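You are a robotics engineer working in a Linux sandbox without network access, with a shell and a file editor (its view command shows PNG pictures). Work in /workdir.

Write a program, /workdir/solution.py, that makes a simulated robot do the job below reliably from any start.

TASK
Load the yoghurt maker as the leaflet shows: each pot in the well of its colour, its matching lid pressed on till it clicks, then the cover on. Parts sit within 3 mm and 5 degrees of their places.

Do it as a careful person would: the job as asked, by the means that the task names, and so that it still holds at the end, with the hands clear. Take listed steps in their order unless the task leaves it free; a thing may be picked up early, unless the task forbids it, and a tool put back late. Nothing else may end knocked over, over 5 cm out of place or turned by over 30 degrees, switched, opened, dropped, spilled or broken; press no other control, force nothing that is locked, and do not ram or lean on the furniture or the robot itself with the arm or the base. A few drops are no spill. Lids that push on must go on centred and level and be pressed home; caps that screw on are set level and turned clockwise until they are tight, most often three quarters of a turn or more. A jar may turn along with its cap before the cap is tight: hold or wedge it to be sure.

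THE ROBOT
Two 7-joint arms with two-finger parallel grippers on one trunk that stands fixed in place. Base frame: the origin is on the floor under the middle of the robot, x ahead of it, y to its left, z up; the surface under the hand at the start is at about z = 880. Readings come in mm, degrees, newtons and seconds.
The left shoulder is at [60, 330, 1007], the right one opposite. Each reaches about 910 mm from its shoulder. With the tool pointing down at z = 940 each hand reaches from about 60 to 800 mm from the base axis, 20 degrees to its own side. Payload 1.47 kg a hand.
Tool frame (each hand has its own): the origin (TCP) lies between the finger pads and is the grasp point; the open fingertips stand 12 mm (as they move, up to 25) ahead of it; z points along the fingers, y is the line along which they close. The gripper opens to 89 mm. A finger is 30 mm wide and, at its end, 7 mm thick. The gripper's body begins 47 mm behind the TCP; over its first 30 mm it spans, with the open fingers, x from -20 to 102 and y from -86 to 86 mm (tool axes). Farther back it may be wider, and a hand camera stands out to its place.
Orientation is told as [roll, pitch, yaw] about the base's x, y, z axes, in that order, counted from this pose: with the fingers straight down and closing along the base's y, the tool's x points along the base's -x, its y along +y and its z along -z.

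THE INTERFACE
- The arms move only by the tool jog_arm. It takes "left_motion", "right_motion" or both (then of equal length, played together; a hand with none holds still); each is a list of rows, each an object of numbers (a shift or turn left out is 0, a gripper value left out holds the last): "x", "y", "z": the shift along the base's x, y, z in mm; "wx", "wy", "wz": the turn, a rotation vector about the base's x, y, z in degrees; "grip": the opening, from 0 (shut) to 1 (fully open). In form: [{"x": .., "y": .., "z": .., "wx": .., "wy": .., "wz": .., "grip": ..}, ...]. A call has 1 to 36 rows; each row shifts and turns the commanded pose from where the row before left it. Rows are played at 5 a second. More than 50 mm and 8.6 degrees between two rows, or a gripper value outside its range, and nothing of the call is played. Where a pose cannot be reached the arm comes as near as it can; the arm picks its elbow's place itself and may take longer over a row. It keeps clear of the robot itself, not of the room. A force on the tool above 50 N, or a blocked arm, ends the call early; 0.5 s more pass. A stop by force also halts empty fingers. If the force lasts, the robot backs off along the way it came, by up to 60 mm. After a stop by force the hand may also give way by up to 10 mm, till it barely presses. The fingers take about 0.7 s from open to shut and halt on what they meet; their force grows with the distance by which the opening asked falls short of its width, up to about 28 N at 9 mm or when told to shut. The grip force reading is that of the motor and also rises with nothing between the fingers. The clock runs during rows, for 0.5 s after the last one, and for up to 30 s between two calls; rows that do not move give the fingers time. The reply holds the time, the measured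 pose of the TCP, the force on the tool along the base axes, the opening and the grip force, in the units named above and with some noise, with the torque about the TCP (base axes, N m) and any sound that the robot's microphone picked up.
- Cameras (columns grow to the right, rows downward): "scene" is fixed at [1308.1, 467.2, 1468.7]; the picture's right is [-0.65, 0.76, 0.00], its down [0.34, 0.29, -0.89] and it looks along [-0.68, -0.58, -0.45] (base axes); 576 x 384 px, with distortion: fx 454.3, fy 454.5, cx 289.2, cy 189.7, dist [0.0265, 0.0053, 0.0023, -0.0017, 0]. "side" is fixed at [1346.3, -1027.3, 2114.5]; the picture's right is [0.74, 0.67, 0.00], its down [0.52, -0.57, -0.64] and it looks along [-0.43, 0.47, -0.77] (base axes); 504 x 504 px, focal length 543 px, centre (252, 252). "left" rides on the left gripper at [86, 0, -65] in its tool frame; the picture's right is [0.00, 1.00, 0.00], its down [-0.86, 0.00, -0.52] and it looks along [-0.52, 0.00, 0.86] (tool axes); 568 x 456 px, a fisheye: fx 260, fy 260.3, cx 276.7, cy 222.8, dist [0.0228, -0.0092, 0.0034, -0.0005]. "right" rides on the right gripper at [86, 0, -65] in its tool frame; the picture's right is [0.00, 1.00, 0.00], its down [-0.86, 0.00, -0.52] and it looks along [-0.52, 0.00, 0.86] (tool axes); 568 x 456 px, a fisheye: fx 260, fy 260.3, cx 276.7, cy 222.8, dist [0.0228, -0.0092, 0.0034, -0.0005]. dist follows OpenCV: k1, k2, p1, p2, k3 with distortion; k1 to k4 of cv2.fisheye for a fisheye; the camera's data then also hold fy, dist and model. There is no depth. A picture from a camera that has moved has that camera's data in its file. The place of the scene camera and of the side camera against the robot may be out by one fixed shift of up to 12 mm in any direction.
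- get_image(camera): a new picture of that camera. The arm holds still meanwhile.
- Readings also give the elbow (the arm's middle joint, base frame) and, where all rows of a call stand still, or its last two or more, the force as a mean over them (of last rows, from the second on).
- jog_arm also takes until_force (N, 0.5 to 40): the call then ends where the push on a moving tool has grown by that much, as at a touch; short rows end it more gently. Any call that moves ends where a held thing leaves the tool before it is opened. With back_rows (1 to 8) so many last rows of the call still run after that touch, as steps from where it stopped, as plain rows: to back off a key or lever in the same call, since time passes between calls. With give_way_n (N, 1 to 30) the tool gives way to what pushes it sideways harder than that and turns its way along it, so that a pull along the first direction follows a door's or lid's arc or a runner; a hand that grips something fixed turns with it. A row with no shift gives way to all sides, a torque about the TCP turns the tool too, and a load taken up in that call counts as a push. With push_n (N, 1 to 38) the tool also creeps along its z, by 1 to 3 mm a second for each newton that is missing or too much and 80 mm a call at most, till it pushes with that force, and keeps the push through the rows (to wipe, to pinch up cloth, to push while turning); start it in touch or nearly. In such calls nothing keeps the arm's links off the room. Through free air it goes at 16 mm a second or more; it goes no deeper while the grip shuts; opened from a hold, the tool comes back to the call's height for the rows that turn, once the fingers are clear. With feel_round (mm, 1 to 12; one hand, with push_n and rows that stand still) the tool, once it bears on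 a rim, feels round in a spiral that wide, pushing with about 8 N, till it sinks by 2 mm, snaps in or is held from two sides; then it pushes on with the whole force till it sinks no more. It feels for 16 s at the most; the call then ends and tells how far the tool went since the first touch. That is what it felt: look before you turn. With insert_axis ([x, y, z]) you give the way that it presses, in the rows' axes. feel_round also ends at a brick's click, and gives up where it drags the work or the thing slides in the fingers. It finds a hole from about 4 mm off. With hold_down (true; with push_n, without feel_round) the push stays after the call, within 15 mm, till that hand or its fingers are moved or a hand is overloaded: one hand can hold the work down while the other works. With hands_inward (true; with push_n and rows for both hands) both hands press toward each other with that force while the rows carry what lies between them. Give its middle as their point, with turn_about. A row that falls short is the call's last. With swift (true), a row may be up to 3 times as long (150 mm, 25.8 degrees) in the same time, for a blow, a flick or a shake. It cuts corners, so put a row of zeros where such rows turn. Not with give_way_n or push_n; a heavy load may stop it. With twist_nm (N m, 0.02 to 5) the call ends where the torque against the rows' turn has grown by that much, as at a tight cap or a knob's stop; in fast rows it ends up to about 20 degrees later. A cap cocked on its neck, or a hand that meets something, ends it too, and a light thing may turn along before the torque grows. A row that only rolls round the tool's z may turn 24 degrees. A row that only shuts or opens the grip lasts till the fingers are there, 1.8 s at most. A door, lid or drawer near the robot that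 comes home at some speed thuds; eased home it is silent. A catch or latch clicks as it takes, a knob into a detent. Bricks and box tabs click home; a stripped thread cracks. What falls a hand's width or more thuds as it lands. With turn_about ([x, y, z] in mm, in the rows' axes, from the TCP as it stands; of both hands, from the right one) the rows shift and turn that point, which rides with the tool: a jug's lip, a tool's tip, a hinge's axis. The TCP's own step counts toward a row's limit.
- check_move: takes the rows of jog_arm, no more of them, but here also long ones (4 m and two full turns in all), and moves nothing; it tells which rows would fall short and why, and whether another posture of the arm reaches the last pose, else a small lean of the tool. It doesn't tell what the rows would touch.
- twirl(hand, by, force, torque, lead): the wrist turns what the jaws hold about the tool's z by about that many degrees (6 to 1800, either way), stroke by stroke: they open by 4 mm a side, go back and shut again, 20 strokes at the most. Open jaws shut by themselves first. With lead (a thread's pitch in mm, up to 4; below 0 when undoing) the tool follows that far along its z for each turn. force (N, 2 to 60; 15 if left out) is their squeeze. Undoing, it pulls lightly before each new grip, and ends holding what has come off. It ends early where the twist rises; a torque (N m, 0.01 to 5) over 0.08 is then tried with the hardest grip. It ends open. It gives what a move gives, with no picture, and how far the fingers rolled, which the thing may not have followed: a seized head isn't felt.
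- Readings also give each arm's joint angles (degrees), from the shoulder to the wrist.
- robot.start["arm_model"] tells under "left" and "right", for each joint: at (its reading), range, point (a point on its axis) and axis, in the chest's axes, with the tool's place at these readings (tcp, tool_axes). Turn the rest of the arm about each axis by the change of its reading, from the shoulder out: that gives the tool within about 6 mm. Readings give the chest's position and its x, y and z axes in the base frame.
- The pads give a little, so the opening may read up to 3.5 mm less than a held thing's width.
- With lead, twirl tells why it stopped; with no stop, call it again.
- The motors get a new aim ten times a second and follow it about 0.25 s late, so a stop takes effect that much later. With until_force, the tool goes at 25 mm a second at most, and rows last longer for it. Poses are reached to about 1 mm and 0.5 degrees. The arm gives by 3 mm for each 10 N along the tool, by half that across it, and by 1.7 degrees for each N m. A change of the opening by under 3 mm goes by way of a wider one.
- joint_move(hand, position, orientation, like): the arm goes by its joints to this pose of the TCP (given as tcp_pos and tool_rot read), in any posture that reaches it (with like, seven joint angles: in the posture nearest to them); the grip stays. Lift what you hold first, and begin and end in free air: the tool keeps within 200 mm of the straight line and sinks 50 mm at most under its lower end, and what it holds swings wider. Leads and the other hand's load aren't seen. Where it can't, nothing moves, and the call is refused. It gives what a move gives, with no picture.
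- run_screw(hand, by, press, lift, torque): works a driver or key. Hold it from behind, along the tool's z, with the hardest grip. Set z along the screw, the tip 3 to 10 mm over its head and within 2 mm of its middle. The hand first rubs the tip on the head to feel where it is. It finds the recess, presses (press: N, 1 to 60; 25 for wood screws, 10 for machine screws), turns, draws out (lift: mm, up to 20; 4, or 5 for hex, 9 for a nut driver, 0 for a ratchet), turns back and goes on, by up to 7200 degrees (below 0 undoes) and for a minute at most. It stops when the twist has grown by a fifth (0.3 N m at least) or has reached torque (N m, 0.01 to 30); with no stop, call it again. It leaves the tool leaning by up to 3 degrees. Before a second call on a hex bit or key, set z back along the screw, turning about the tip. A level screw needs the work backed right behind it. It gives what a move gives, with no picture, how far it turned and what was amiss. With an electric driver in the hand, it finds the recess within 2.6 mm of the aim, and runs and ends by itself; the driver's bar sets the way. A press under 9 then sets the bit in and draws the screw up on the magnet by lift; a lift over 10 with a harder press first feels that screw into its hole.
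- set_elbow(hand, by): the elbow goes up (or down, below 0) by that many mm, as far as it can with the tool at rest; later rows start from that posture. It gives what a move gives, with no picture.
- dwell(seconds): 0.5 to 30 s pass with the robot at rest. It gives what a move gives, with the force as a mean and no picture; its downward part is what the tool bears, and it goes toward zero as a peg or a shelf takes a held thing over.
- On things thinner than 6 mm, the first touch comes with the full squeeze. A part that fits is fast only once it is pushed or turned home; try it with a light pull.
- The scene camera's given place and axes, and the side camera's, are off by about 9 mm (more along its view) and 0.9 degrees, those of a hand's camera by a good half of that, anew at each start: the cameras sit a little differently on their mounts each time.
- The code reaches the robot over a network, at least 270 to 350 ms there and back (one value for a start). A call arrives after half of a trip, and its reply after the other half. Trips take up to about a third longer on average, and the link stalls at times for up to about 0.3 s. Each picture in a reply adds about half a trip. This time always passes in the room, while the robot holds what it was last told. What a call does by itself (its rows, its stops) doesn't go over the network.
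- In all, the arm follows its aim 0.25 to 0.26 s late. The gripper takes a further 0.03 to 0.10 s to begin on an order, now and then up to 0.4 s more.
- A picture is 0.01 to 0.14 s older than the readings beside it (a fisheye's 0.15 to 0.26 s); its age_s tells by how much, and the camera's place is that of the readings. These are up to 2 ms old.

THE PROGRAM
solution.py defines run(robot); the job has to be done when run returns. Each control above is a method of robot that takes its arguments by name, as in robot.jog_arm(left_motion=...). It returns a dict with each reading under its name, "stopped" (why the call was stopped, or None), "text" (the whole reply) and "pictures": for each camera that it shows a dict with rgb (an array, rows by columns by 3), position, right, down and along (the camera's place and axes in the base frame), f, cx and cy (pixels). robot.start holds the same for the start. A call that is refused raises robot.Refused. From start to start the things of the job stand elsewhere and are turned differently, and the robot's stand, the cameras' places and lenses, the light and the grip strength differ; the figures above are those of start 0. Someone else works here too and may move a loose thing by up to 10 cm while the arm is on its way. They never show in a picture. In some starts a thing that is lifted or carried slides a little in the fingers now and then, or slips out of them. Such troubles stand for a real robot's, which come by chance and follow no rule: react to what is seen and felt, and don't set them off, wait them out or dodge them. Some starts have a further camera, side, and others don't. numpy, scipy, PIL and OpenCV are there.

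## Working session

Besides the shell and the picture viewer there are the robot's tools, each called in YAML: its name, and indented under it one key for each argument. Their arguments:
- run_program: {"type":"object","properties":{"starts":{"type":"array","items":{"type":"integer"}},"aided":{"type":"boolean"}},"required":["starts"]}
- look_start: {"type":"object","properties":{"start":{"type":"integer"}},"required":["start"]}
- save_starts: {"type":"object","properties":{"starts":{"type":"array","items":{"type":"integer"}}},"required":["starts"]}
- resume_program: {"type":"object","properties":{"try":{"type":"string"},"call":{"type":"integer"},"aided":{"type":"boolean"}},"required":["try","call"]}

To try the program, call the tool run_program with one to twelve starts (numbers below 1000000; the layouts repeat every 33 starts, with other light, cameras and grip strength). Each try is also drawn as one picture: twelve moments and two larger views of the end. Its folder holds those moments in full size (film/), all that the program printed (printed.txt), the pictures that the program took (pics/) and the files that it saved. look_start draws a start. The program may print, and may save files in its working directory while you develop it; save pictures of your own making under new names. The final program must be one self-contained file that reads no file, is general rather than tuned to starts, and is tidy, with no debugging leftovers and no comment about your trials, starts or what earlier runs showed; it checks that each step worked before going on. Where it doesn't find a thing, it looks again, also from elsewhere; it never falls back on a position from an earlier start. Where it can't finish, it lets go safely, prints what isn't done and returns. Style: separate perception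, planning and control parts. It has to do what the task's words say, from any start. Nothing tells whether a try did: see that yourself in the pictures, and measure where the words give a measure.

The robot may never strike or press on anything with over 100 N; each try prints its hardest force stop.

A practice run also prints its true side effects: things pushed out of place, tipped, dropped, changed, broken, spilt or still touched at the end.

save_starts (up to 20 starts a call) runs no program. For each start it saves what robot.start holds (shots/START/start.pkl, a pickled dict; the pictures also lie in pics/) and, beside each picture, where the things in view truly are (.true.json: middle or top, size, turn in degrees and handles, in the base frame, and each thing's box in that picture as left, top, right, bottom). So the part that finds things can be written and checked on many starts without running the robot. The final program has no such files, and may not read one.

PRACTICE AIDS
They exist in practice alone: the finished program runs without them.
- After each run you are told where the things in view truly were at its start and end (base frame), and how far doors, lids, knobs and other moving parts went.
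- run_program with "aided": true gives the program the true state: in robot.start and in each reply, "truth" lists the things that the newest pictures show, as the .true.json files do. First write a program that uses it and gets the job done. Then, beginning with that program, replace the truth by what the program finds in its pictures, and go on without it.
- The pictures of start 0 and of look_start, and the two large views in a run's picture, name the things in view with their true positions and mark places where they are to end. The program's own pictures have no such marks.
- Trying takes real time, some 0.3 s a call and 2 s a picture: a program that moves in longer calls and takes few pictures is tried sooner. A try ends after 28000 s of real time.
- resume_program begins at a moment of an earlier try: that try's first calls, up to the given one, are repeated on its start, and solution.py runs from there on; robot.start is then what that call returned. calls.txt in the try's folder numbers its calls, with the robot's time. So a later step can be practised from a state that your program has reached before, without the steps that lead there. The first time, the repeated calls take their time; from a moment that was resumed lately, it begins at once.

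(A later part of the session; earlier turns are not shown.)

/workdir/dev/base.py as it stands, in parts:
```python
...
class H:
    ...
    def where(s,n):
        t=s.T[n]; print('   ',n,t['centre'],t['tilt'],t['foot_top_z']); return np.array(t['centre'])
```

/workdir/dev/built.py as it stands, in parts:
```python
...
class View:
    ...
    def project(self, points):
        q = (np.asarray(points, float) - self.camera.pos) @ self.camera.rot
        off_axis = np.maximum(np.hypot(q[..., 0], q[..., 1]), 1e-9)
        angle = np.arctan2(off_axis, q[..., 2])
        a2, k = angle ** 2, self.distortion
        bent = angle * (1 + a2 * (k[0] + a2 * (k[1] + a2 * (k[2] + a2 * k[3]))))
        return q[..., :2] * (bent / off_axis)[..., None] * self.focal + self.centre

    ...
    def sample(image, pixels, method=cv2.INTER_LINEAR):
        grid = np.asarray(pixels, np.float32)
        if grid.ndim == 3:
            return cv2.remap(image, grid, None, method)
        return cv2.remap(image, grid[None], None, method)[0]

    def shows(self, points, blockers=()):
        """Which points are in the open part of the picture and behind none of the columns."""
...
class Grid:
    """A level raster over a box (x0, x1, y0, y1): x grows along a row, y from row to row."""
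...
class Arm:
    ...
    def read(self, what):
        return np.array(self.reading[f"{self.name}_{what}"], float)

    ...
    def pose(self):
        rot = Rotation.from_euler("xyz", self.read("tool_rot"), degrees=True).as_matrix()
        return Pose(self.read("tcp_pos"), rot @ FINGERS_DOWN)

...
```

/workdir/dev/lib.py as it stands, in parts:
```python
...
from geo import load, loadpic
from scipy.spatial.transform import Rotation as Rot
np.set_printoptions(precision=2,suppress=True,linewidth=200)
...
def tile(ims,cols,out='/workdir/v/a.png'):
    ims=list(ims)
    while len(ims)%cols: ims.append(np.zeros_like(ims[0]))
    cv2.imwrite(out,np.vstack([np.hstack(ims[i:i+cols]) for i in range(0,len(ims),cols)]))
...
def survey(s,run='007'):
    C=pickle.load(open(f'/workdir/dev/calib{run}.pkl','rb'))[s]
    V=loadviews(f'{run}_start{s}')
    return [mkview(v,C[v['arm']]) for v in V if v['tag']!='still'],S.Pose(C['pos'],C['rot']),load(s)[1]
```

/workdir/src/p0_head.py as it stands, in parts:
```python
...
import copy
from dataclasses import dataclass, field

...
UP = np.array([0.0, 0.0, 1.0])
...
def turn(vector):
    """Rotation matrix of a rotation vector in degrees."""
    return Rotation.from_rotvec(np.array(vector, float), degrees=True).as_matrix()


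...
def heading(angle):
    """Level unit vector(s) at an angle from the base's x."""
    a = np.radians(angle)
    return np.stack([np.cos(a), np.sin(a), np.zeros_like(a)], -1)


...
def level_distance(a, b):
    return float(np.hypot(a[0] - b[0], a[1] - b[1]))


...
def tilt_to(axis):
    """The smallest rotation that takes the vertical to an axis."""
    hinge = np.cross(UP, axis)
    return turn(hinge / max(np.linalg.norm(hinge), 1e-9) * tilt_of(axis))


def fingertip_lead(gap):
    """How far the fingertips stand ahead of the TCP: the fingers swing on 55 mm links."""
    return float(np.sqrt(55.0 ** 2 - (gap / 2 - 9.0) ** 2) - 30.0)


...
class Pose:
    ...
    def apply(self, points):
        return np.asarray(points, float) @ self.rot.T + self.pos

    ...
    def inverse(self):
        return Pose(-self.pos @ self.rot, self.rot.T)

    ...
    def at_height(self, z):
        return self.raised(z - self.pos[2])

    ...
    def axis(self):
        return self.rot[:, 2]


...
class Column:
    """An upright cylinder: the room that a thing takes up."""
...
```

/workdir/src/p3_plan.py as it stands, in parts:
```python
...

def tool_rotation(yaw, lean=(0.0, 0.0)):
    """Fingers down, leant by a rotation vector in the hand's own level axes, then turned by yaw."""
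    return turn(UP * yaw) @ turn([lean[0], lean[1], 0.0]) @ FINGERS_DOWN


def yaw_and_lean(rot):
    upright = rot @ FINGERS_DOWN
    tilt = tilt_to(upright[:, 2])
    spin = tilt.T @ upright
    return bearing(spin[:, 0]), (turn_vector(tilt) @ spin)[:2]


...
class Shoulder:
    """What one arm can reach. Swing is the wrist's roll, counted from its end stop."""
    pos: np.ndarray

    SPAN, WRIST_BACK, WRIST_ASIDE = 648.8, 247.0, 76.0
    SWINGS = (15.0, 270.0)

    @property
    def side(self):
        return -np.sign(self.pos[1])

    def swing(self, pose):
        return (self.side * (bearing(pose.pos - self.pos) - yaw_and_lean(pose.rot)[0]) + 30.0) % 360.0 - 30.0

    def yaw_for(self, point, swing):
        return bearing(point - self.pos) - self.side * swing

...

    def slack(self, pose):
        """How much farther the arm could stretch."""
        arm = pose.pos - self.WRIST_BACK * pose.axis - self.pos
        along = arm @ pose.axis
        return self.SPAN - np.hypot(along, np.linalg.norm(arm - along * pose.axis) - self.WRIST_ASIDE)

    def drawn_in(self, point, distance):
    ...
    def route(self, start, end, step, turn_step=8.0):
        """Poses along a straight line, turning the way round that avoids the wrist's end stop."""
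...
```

View /workdir/v/a.png

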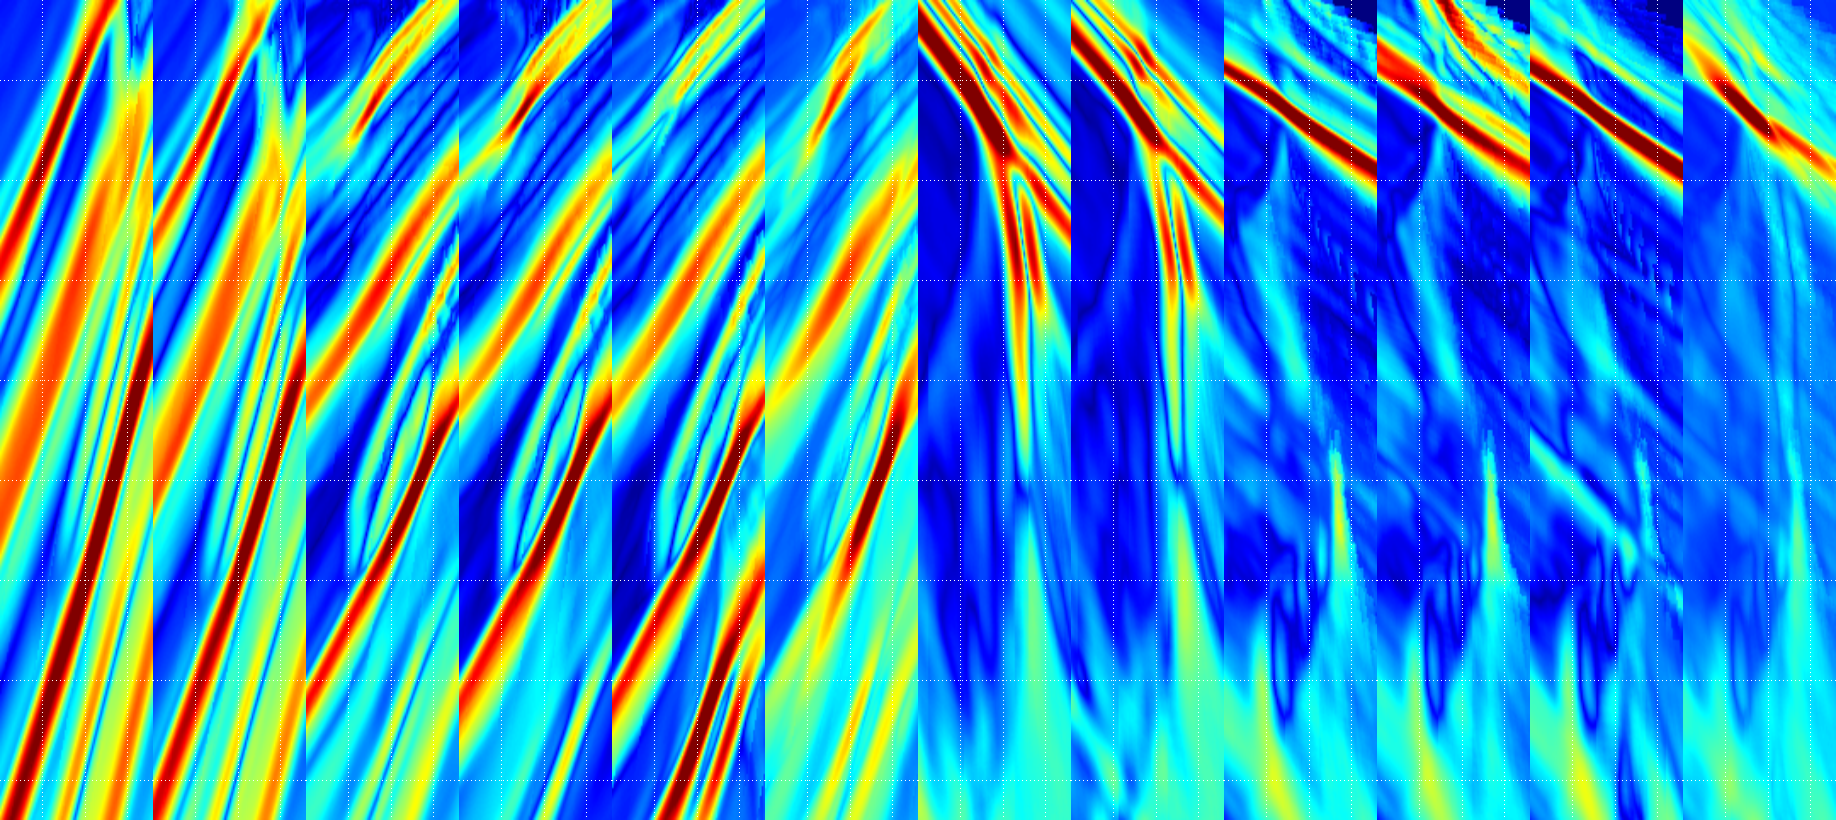

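```bash
cd /workdir; python3 - <<'E'
p=open('src/p3_plan.py').read()
p=p.replace('''    SPAN, WRIST_BACK, WRIST_ASIDE = 648.8, 247.0, 76.0
    SWINGS = (15.0, 270.0)
''','''    SPAN, WRIST_BACK, WRIST_ASIDE = 648.8, 247.0, 76.0
''').replace('''    def slack(self, pose):
        """How much farther the arm could stretch."""
        arm = pose.pos - self.WRIST_BACK * pose.axis - self.pos
        along = arm @ pose.axis
        return self.SPAN - np.hypot(along, np.linalg.norm(arm - along * pose.axis) - self.WRIST_ASIDE)
''','''    def slack(self, pos, axis):
        """How much farther the arm could stretch with the tool at these places, pointing these ways."""
        arm = pos - self.WRIST_BACK * axis - self.pos
        along = (arm * axis).sum(-1)
        aside = np.linalg.norm(arm - along[..., None] * axis, axis=-1)
        return self.SPAN - np.hypot(along, aside - self.WRIST_ASIDE)
''')
p+='''

def gripper_points(gap, lead):
    """Points on the outside of the fingers, links, body and camera, in the tool frame."""
    fingers = [(x, side * (gap / 2 + share * (7.0 + 0.43 * back)), lead - back)
               for back in (0, 7, 14, 22, 30, 38, 48, 60) for x in (-15, -7, 0, 7, 15)
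               for side in (-1, 1) for share in (0.0, 1.0) if share or abs(x) == 15]
    links = [(x, y, -47) for x in (-20, 20) for y in (-86, -65, -40, 0, 40, 65, 86)]
    body = [(x, y, -77) for x in (-40, 40) for y in (-50, 0, 50)]
    camera = [(x, y, -47) for x in (50, 70, 87, 104) for y in (-20, 0, 20)]
    return np.array(fingers + links + body + camera, float)


def part_points(kind):
    """Points on the underside of a part, in its own frame."""
    count = int(kind.radius / 2)
    return np.concatenate([share * kind.radius * heading(np.arange(count) * 360.0 / count) for share in (0.6, 1.0)])


@dataclass
class Hold:
    """How the tool sits on a part, but for a turn about the part's axis."""
    kind: Kind
    tool: Pose

    PINCH = 6.0  # the part's axis crosses the pads this far behind the fingertips

    @classmethod
    def planned(cls, kind, pitch):
        rot = tool_rotation(0.0, (0.0, pitch))
        height = kind.tip_height - cls.PINCH * rot[2, 2] + 15.0 * abs(rot[0, 2])
        return cls(kind, Pose(UP * height - (fingertip_lead(kind.grip_width) - cls.PINCH) * rot[:, 2], rot))

    @classmethod
    def seen(cls, kind, part, tool):
        tool = part.inverse() * tool
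        return cls(kind, spun(-yaw_and_lean(tool.rot)[0]) * tool)

    def tool_on(self, part, yaw):
        return part * spun(yaw) * self.tool

    def part_in(self, tool):
        part = tool * self.tool.inverse()
        return Pose(part.pos, tilt_to(part.axis))

    def points(self, loaded):
        """The open gripper, with the part if loaded, in the tool frame."""
        hand = gripper_points(self.kind.grip_width + FINGER_PLAY, fingertip_lead(self.kind.grip_width))
        return np.concatenate([hand, self.tool.inverse().apply(part_points(self.kind))]) if loaded else hand


@dataclass
class Room:
    """What is in the way. Beyond the fence, which runs round the job's things, nothing is known."""
    columns: list
    bench: float
    cruise: float
    fence: np.ndarray

    def _gaps(self, points):
        x, y, radius, _, top = np.array([astuple(column) for column in self.columns]).T
        return np.hypot(points[..., :1] - x, points[..., 1:2] - y) - radius, points[..., 2:] - top

    def clearance(self, points):
        beside, above = self._gaps(points)
        return np.maximum(beside, above).min((-1, -2))

    def lift_to_pass(self, points, margin=10.0, berth=12.0):
        """How far these points must rise to pass over all that is near."""
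        beside, above = self._gaps(points)
        over_things = np.where(beside < berth, margin - above, -np.inf).max((-1, -2))
        return np.maximum(over_things, self.cruise - points[..., 2].min(-1))

    def trespass(self, points):
        return (points[..., :2] @ self.fence[:, :2].T + self.fence[:, 2]).max((-1, -2))


@dataclass(order=True)
class Stance:
    cost: float
    yaw: float = 0.0


def best_stance(shoulder, hold, part, room, loaded=True, barred=()):
    """The yaw at which the gripper has most room and reach round a part."""
    swings = np.arange(25.0, 261.0, 3.0)
    yaws = shoulder.yaw_for(part.pos, swings)
    tools = [hold.tool_on(part, yaw) for yaw in yaws]
    hand, load = (np.array([tool.apply(points) for tool in tools]) for points in (hold.points(False), hold.points(loaded)))
    clearance = room.clearance(hand)
    rise = np.maximum(room.lift_to_pass(load), HOVER + hold.kind.height - hold.kind.tip_height)
    slack = shoulder.slack(np.array([tool.pos for tool in tools]) + rise[:, None] * UP,
                           np.array([tool.axis for tool in tools]))
    cost = (4.0 * np.maximum(1.0 - clearance / 10.0, 0) ** 2 + 4.0 * np.maximum(1.0 - slack / 25.0, 0) ** 2
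            + np.maximum(room.trespass(hand) / 45.0, 0) ** 2 + np.maximum(40.0 - swings, 0) / 40.0 + swings / 400.0)
    cost[(clearance < 1.0) | (slack < 3.0) | (hand[..., 2].min(-1) < room.bench + 1.5)] = np.inf
    for yaw in barred:
        cost += 3.0 * np.cos(np.radians(yaws - yaw)) ** 4
    best = int(np.argmin(cost))
    return Stance(float(cost[best]), float(yaws[best]))


@dataclass(order=True)
class Move:
    """A way for one arm to take a part from where it is to a goal."""
    cost: float
    hand: str = field(compare=False)
    hold: Hold = field(compare=False)
    yaw: float = field(compare=False)
    goal: Pose = field(compare=False)


def plan_move(hand, shoulder, kind, start, goal, room, lean_cost, barred=()):
    moves = []
    for pitch in sorted(np.arange(-32.0, 33.0, 4.0), key=abs):
        cost = lean_cost * (pitch / 10.0) ** 2
        if moves and cost > min(moves).cost:
            break
        hold = Hold.planned(kind, pitch)
        pick = best_stance(shoulder, hold, start, room, barred=barred)
        if pick.cost < np.inf:
            cost += best_stance(shoulder, hold, goal, room).cost
        moves.append(Move(cost + pick.cost, hand, hold, pick.yaw, goal))
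    return min(moves)


def transit(shoulder, start, end, points, room, step):
    """Poses from start to end that rise just as far as needed to clear all things."""
    level = [start] + shoulder.route(start, end, step)
    heights = np.array([pose.pos[2] for pose in level])
    heights += np.maximum(room.lift_to_pass(np.array([pose.apply(points) for pose in level])), 0.0)
    for first in range(len(level)):
        for last in range(first + 2, len(level)):
            span = slice(first, last + 1)
            heights[span] = np.maximum(heights[span], np.linspace(heights[first], heights[last], last - first + 1))
    return [pose.at_height(z) for pose, z in zip(level, heights)]
'''
p=p.replace('''def yaw_and_lean(rot):''','''def spun(yaw):
    return Pose(np.zeros(3), turn(UP * yaw))


def yaw_and_lean(rot):''').replace('''def tool_rotation(''','''FINGER_PLAY = 11.0  # the fingers open this much wider than a part
HOVER = 12.0        # the fingertips stop this far over a part for a last look


def tool_rotation(''',1)
open('src/p3_plan.py','w').write(p)
p=open('src/p0_head.py').read()
p=p.replace("from dataclasses import dataclass, field","from dataclasses import astuple, dataclass, field").replace("from scipy.spatial.transform","from scipy.spatial import ConvexHull\nfrom scipy.spatial.transform")
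open('src/p0_head.py','w').write(p)
E
cat > dev/t_plan.py <<'E'
import sys,time; sys.path.insert(0,'dev')
from lib import *
FL=dict(yellow='lemon',red='strawberry',white='plain',brown='chocolate',blue='blueberry',green='pistachio')
ORDER=['yellow','green','blue','brown','white','red']
SH=dict(right=S.Shoulder(np.array([60,-330,1007.])),left=S.Shoulder(np.array([60,330,1007.])))
def world(s):
    d,T=load(s); t=T['yoghurt maker']; a=np.radians(t['yaw']); c=np.array(t['centre'])+3*np.array([-np.sin(a),np.cos(a),0]); c[2]=880
    wells={col:c+72*S.heading(t['yaw']+120+60*i) for i,col in enumerate(ORDER)}
    P={}
    for col in ORDER:
        for K,n in ((S.POT,FL[col]+' yoghurt pot'),(S.LID,col+' pot lid')):
            P[K,col]=S.Pose(np.array(T[n]['centre'])-[0,0,K.height/2])
    P[S.COVER,None]=S.Pose(np.array(T['yoghurt maker cover']['centre'])-[0,0,47])
    return c,wells,P,T
def cols(c,P,skip):
    C=[S.Column(*c[:2],114,880,930)]
    for k,p in P.items():
        if k==skip or (skip[0] is S.LID and k==(S.POT,skip[1])): continue
        K=k[0]
        if K is S.COVER: C+=[S.Column(*p.pos[:2],106,880,950),S.Column(*p.pos[:2],17,880,975)]
        else: C.append(S.Column(*p.pos[:2],K.radius,p.pos[2],p.pos[2]+K.height))
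    return C
if __name__=='__main__':
  for s in map(int,sys.argv[1:]):
    c,wells,P,T=world(s); t0=time.time()
    pts=np.concatenate([p.pos+k[0].radius*S.heading(np.arange(0,360,30.)) for k,p in P.items()]+[c+112*S.heading(np.arange(0,360,30.))]+[[h.pos] for h in SH.values()])
    fence=S.ConvexHull(pts[:,:2]).equations
    out=[]; done=set()
    steps=[(K,g) for K in (S.POT,S.LID) for g in S.LEAFLET_GROUPS]+[(S.COVER,(None,))]
    for K,g in steps:
        for col in sorted(g,key=lambda q:-S.level_distance(wells.get(q,c),SH['right'].pos)):
            k=(K,col); goal=S.Pose(wells[col]+[0,0,24+(61 if K is S.LID else 0)]) if col else S.Pose(c+[0,0,44])
            cruise=max([925]+[p.pos[2]+q[0].height+10 for q,p in P.items() if q not in done and q[0] is not S.COVER and q!=k])
            C=cols(c,P,k) if K is not S.COVER else cols(c,P,k)
            room=S.Room(C,880,cruise,fence)
            m=S.plan_move('right',SH['right'],K,P[k],goal,room,1.0)
            txt=f'{K.name[0]}{(col or "")[:3]}'
            def pit(m): return round(S.yaw_and_lean(m.hold.tool.rot)[1][1])
            if m.cost>3:
                spots=[np.array([x,y,880.]) for x in (330,370,410) for y in range(-150,101,25)]
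                spot=S.Pose(max(spots,key=lambda q:min(S.level_distance(q,(cc.x,cc.y))-cc.radius for cc in C)))
                st=min(S.plan_move(h,SH[h],K,P[k],spot,room,.3) for h in SH)
                m2=S.plan_move('right',SH['right'],K,spot,goal,room,1.0)
                if st.cost+m2.cost+1<m.cost: txt+=f'[{st.hand[0]}{pit(st)} {st.cost:.1f}]'; m=m2
            out.append(txt+(f'/{pit(m)}' if pit(m) else '')+f' {m.cost:.1f}'); P[k]=goal; done.add(k)
    print(s,round(T['yoghurt maker']['yaw']),' | '.join(out),round(time.time()-t0),flush=True)
E
(python3 dev/t_plan.py $(seq 0 16) > /tmp/a.txt & python3 dev/t_plan.py $(seq 17 32) > /tmp/b.txt; wait); cat /tmp/a.txt /tmp/b.txt
```

```text
0 -92 pyel[l-4 0.9] 0.4 | pred 0.7 | pwhi[l12 1.9] 0.6 | pgre 0.4 | pblu[l-16 1.3] 0.4 | pbro[l-4 0.5] 0.4 | lyel 0.7 | lred 1.0 | lwhi[l-4 0.4] 0.5 | lgre/-12 1.9 | lblu/-4 0.8 | lbro 0.3 | c 0.2 17
1 -90 pyel[l-4 1.0] 0.4 | pred[l0 0.2] 0.7 | pwhi/-4 1.1 | pgre[l-4 0.4] 0.4 | pblu/-12 2.3 | pbro[l-4 0.5] 0.4 | lyel 0.7 | lred 1.1 | lwhi 0.5 | lgre 0.5 | lblu 0.5 | lbro 0.2 | c 0.2 11
2 4 pwhi[l16 2.1] 0.4 | pred/12 2.1 | pyel[l-8 1.1] 0.4 | pbro[l-12 0.7] 0.4 | pblu/-8 1.7 | pgre[l0 0.3] 0.5 | lwhi 0.5 | lred 0.2 | lyel 0.6 | lbro 0.5 | lblu 0.3 | lgre 0.3 | c 0.2 10
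3 -90 pyel[l16 3.0]/-4 0.8 | pred[l-4 0.4]/-4 1.1 | pwhi[r-24 2.2] 0.5 | pgre[l-4 0.4] 0.4 | pbro/8 1.7 | pblu/-12 2.4 | lyel/-4 0.7 | lred/4 1.1 | lwhi 0.5 | lgre 0.5 | lbro 0.2 | lblu 0.4 | c/-4 0.4 12
4 -90 pyel[l-4 1.2] 0.4 | pred[l0 0.2] 0.8 | pwhi[l-16 1.1] 0.5 | pgre[l0 0.4] 0.4 | pblu 0.5 | pbro[l-4 0.6] 0.4 | lyel 0.7 | lred 1.6 | lwhi 0.6 | lgre/-4 0.6 | lblu/-4 0.8 | lbro 0.3 | c 0.2 13
5 -1 pwhi[l-12 1.1] 0.4 | pred 0.4 | pyel[l-4 1.2] 0.4 | pbro[l-4 0.5] 0.6 | pblu 0.4 | pgre[l0 0.2] 0.5 | lwhi[l0 0.3] 1.3 | lred 0.2 | lyel 0.6 | lbro 0.6 | lblu/-4 0.6 | lgre/-4 0.5 | c 0.2 13
6 -89 pyel[l-4 1.1] 0.4 | pred 0.7 | pwhi[l-12 0.7] 0.5 | pgre[l0 0.3] 0.4 | pblu/-12 2.3 | pbro 0.4 | lyel 0.6 | lred 1.1 | lwhi/8 1.9 | lgre 0.5 | lblu 0.4 | lbro 0.2 | c 0.2 10
7 -90 pyel[l-4 1.2] 0.4 | pred[l0 0.2] 0.8 | pwhi 0.5 | pgre[l0 0.4] 0.4 | pblu[l-16 1.3] 0.5 | pbro[l-4 0.5] 0.4 | lyel 0.6 | lred 1.0 | lwhi 0.5 | lgre/8 1.3 | lblu 0.4 | lbro/4 0.9 | c 0.2 10
8 -90 pyel[l-4 1.1] 0.4 | pred/-4 0.9 | pwhi[l12 2.0] 0.5 | pgre[l0 0.2] 0.4 | pblu/-12 2.3 | pbro[l-4 0.5] 0.4 | lyel 0.6 | lred 1.1 | lwhi 0.5 | lgre 0.4 | lblu 0.4 | lbro 0.2 | c 0.2 11
9 -90 pyel[l-4 1.1] 0.4 | pred[l0 0.2] 0.7 | pwhi/-8 1.2 | pgre[l0 0.3] 0.4 | pblu 0.6 | pbro[l-4 0.5] 0.4 | lyel 0.6 | lred 1.0 | lwhi 0.5 | lgre 0.4 | lblu 0.4 | lbro 0.2 | c 0.2 10
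10 -89 pyel[l-12 1.5]/-12 1.9 | pred/8 1.8 | pwhi[l-16 1.1] 0.5 | pgre[l0 0.3] 0.4 | pblu[l-24 2.2] 0.6 | pbro[l0 0.2] 0.4 | lyel/-16 3.5 | lred/8 1.5 | lwhi[l-4 0.4] 0.5 | lgre/-12 2.0 | lblu/12 2.3 | lbro 0.3 | c/-4 0.4 16
11 -89 pyel[l-4 1.1] 0.4 | pred[l0 0.2] 0.8 | pwhi[l12 2.0] 0.5 | pgre[l0 0.4] 0.4 | pblu/-12 2.3 | pbro[l-4 0.5] 0.4 | lyel 0.6 | lred 1.3 | lwhi 0.5 | lgre 0.5 | lblu 0.4 | lbro 0.2 | c 0.2 12
12 -90 pyel[l0 0.2] 0.4 | pred 0.8 | pwhi[l12 1.9] 0.5 | pgre[l-4 1.1] 0.4 | pblu[l-16 1.3] 0.5 | pbro[l-4 0.5] 0.4 | lyel 0.6 | lred 1.3 | lwhi[l0 0.3] 0.6 | lgre/-8 1.0 | lblu/-4 0.8 | lbro 0.3 | c 0.2 13
13 93 pwhi[l12 2.0] 0.4 | pred[l0 0.2] 0.6 | pyel[l-4 1.1] 0.4 | pbro[l-8 0.5] 0.4 | pblu/-12 2.0 | pgre 0.7 | lwhi/12 3.0 | lred 0.4 | lyel 0.2 | lbro 0.3 | lblu 0.7 | lgre 0.5 | c 0.2 10
14 -92 pyel[l-8 1.0] 0.4 | pred/-8 1.8 | pwhi[r-20 1.7] 0.5 | pgre[l-4 0.4] 0.4 | pblu/-8 1.4 | pbro 0.4 | lyel 0.5 | lred 1.2 | lwhi 0.5 | lgre 0.5 | lblu 0.4 | lbro 0.2 | c 0.2 8
15 -90 pyel[l-4 1.1] 0.4 | pred[l0 0.2] 0.7 | pwhi[l-16 1.4] 0.5 | pgre[l0 0.3] 0.4 | pblu 0.6 | pbro[l-4 0.5] 0.4 | lyel 0.6 | lred 1.1 | lwhi[l-4 0.4] 0.5 | lgre 0.5 | lblu 0.4 | lbro 0.2 | c 0.2 13
16 -89 pyel[l-4 0.9] 0.4 | pred 0.7 | pwhi[l12 2.0] 0.5 | pgre/12 2.6 | pblu/-12 2.2 | pbro 0.4 | lyel 0.7 | lred 1.5 | lwhi/8 1.7 | lgre[l-4 0.4] 0.5 | lblu 0.4 | lbro 0.2 | c 0.2 8
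17 -90 pyel[l-4 0.5] 0.4 | pred[l0 0.2] 0.7 | pwhi 0.6 | pgre[l0 0.3] 0.4 | pblu/-12 2.3 | pbro[l-4 0.5] 0.4 | lyel 0.7 | lred 1.6 | lwhi 0.7 | lgre 0.4 | lblu 0.4 | lbro 0.2 | c 0.2 14
18 -90 pyel 0.4 | pred[l-4 0.7] 0.7 | pwhi[l12 2.0] 0.5 | pgre/-4 1.5 | pblu/-12 2.3 | pbro[l-8 0.5] 0.4 | lyel 0.6 | lred 0.9 | lwhi/8 2.1 | lgre 0.4 | lblu/-4 1.0 | lbro 0.2 | c 0.2 9
19 -90 pyel[l-8 1.1] 0.4 | pred[l0 0.3] 0.7 | pwhi[r16 2.1] 0.5 | pgre 0.4 | pblu/-8 1.2 | pbro[l-8 0.5] 0.4 | lyel 0.6 | lred 1.0 | lwhi/-4 1.5 | lgre 0.5 | lblu 0.5 | lbro 0.2 | c 0.2 10
20 92 pwhi 0.4 | pred 0.5 | pyel[l-8 0.6] 0.4 | pbro[l-4 0.3]/-4 0.5 | pblu/-8 1.3 | pgre[l-4 0.6] 0.7 | lwhi[l-4 0.4] 0.3 | lred 0.5 | lyel 0.3 | lbro/-4 0.6 | lblu/12 2.8 | lgre[l0 0.2] 0.6 | c 0.2 11
21 -90 pyel[l-4 1.0] 0.4 | pred[l0 0.2] 0.7 | pwhi[l12 1.9] 0.5 | pgre[l-4 0.4] 0.4 | pblu[l-16 1.3] 0.4 | pbro[l-4 0.5] 0.4 | lyel 0.5 | lred 1.1 | lwhi[l0 0.3] 0.5 | lgre 0.3 | lblu 0.4 | lbro/12 2.8 | c 0.2 13
22 -90 pyel[l-8 1.1] 0.5 | pred/-8 1.9 | pwhi[l-24 2.1] 0.5 | pgre[l-4 0.4] 0.4 | pblu 0.5 | pbro[l-8 0.5] 0.4 | lyel 0.7 | lred 1.2 | lwhi 1.2 | lgre 0.5 | lblu 0.4 | lbro 0.2 | c 0.2 8
23 -92 pyel[l-4 1.1] 0.4 | pred[l0 0.2] 0.6 | pwhi[l-8 1.2] 0.6 | pgre[l-4 0.4] 0.4 | pblu[l-12 0.9] 0.4 | pbro[l-4 0.6] 0.4 | lyel/-8 1.0 | lred/-4 1.1 | lwhi 0.5 | lgre/8 1.4 | lblu 0.4 | lbro 0.3 | c 0.2 12
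24 -90 pyel[l-4 1.1] 0.4 | pred[l0 0.2] 0.8 | pwhi 0.5 | pgre 0.4 | pblu[l-12 1.1] 0.5 | pbro[l-4 0.5] 0.4 | lyel/-8 1.6 | lred 1.1 | lwhi[l-4 0.4] 0.5 | lgre/-4 0.5 | lblu 0.5 | lbro 0.3 | c 0.2 12
25 -94 pyel[l-4 1.2] 0.4 | pred[l0 0.2] 0.8 | pwhi[l-8 0.6] 0.6 | pgre[l0 0.4] 0.4 | pblu/-12 2.1 | pbro 0.4 | lyel 0.8 | lred 1.5 | lwhi[l0 0.3] 0.6 | lgre/-4 0.5 | lblu/-4 0.8 | lbro 0.3 | c 0.2 11
26 -90 pyel[l-4 1.0] 0.4 | pred 0.7 | pwhi 0.6 | pgre[l-4 0.4] 0.4 | pblu/-12 2.3 | pbro[l-4 0.5] 0.4 | lyel 0.6 | lred 1.6 | lwhi/8 1.7 | lgre 0.4 | lblu 0.4 | lbro 0.2 | c 0.2 8
27 -88 pyel[l-12 1.1]/-8 1.0 | pred[l0 0.2]/-4 0.6 | pwhi[l16 1.8] 0.5 | pgre[l-4 0.5] 0.4 | pblu[l-24 2.7] 0.6 | pbro 0.4 | lyel/-8 1.0 | lred/4 0.7 | lwhi[l0 0.3] 0.5 | lgre/-12 2.0 | lblu/12 2.3 | lbro 0.3 | c 0.2 13
28 -90 pyel[l-4 1.0] 0.4 | pred/-4 0.9 | pwhi[l12 2.0] 0.5 | pgre[l-4 0.4] 0.4 | pblu/-12 2.3 | pbro[l-4 0.5] 0.4 | lyel 0.7 | lred 1.6 | lwhi 0.6 | lgre 0.4 | lblu 0.4 | lbro 0.2 | c 0.2 8
29 -90 pyel[l-4 1.1] 0.4 | pred[l0 0.2] 0.7 | pwhi/-12 2.3 | pgre[l0 0.3] 0.4 | pblu 0.6 | pbro[l-4 0.4] 0.4 | lyel 0.7 | lred 1.1 | lwhi/-8 2.4 | lgre 0.5 | lblu 0.4 | lbro 0.2 | c 0.2 8
30 -90 pyel[l-8 1.1] 0.4 | pred 0.7 | pwhi[r-20 1.7] 0.5 | pgre[l0 0.3] 0.4 | pblu 0.6 | pbro/-4 0.6 | lyel 0.7 | lred 1.0 | lwhi 0.9 | lgre 0.6 | lblu 0.4 | lbro 0.2 | c 0.2 8
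31 -90 pyel[l-4 1.0] 0.5 | pred/4 1.6 | pwhi[l12 1.8] 0.5 | pgre[l0 0.3] 0.4 | pblu/-8 1.3 | pbro[l-4 0.4] 0.4 | lyel 0.7 | lred 0.9 | lwhi 0.5 | lgre 0.5 | lblu 0.4 | lbro 0.2 | c 0.2 10
32 -92 pyel[l-4 1.0] 0.4 | pred 0.8 | pwhi[l-16 1.1] 0.5 | pgre[l0 0.3] 0.4 | pblu/-8 1.2 | pbro/-12 2.1 | lyel 0.5 | lred 1.3 | lwhi[l-4 0.4] 0.6 | lgre 0.4 | lblu 0.4 | lbro 0.2 | c 0.2 10
```

```bash
cd /workdir; ls runs/007_start12/pics | grep png | tr '\n' ' '; python3 - <<'E'
import cv2,numpy as np
a=cv2.imread('/workdir/shots/12/pics/000_side.png'); b=cv2.imread('/workdir/shots/12/pics/000_scene.png'); c=cv2.imread('/workdir/runs/007_start12/pics/027_left.png')
a=cv2.resize(a[100:400,150:450],(760,760),interpolation=cv2.INTER_CUBIC); b=cv2.resize(b,(1140,760),interpolation=cv2.INTER_CUBIC)
cv2.imwrite('/workdir/v/a.png',np.hstack([a,b]))
E
```

```text
000_left.png 000_right.png 000_scene.png 000_side.png 002_left.png 004_right.png 007_right.png 009_right.png 013_right.png 015_right.png 018_right.png 020_right.png 023_right.png 025_right.png 027_right.png 031_left.png 033_left.png 036_left.png 038_left.png 041_left.png [ WARN:0@0.054] global loadsave.cpp:275 findDecoder imread_('/workdir/runs/007_start12/pics/027_left.png'): can't open/read file: check file path/integrity
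```

View /workdir/v/a.png

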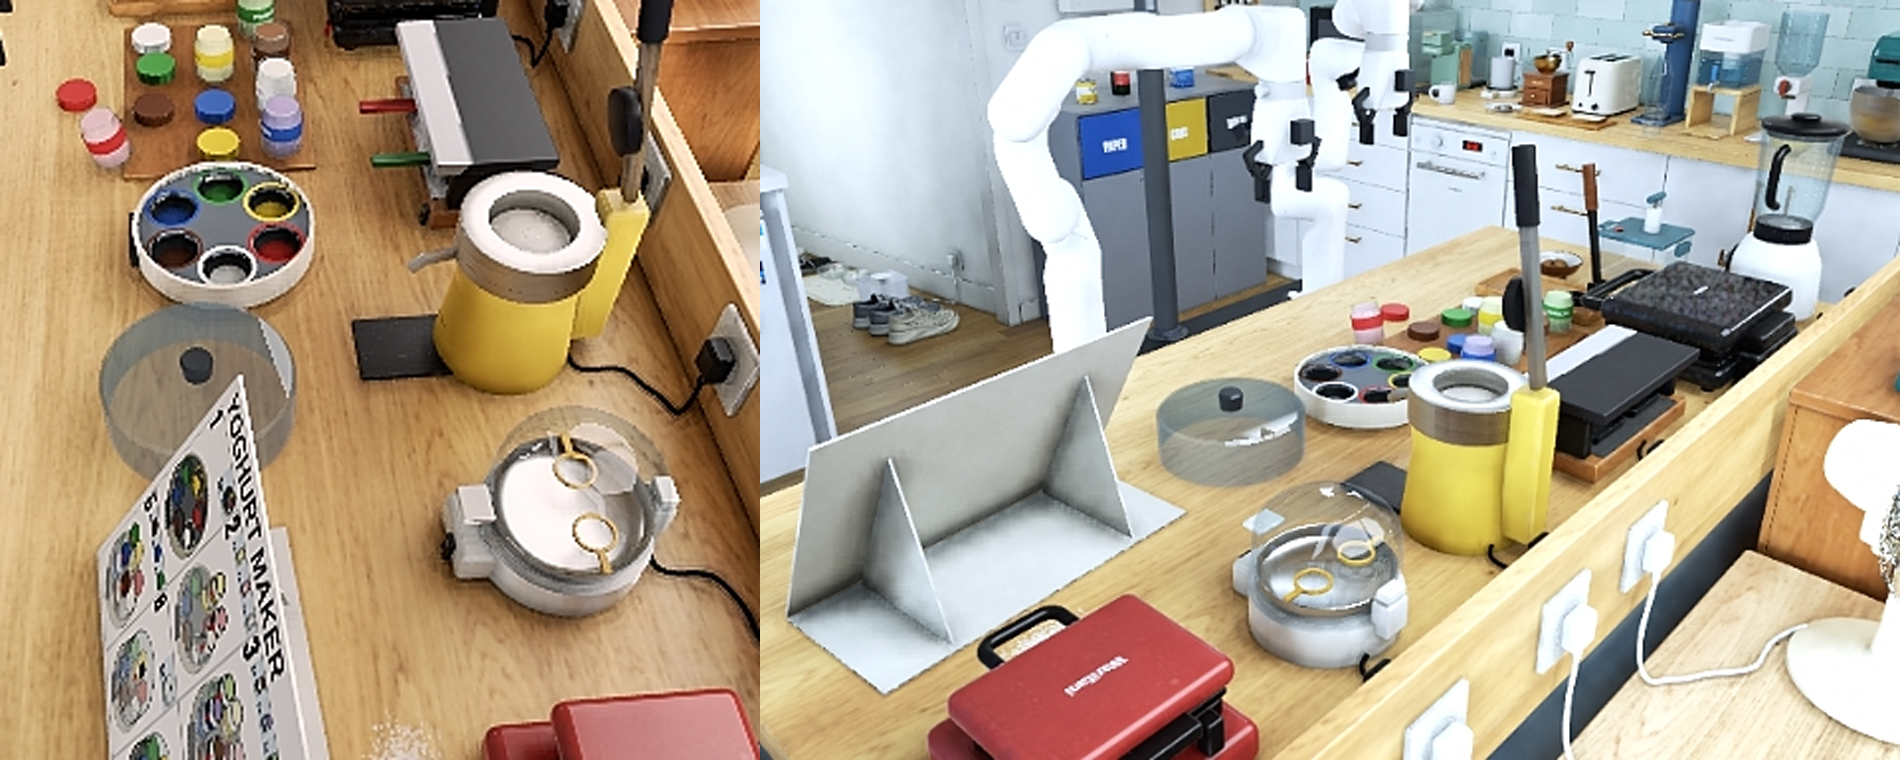

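```bash
cd /workdir; cat > dev/t9.py <<'E'
import sys,time; sys.path.insert(0,'dev')
from lib import *
import warnings; warnings.simplefilter('ignore')
ims=[];ims2=[]
for s in (1,3,10,12,19,27):
    views,mk,T=survey(s); G=S.Grid((150,600,-300,300),2.); P=G.points(mk.pos[2]); E=[];C=[]
    for v in views:
        flat=v.sample(v.smooth,v.project(P)); ok=v.shows(P)
        L=np.log(cv2.GaussianBlur(flat,(0,0),1.5)+20)
        g=np.sqrt((cv2.Sobel(L,cv2.CV_32F,1,0,scale=1/8)**2+cv2.Sobel(L,cv2.CV_32F,0,1,scale=1/8)**2).sum(-1))
        E.append(np.where(ok,g,np.nan)); C.append(np.where(ok[...,None],flat,np.nan))
    e=np.nanmedian(E,0); ims.append(cv2.applyColorMap(np.clip(np.nan_to_num(e,nan=1)*2550,0,255).astype(np.uint8),cv2.COLORMAP_JET)); ims2.append(np.nan_to_num(np.nanmedian(C,0)).astype(np.uint8)[:,:,::-1])
tile([cv2.resize(i,None,fx=1.3,fy=1.3) for i in ims2+ims],6)
E
python3 dev/t9.py
```

```text
(no output)
```

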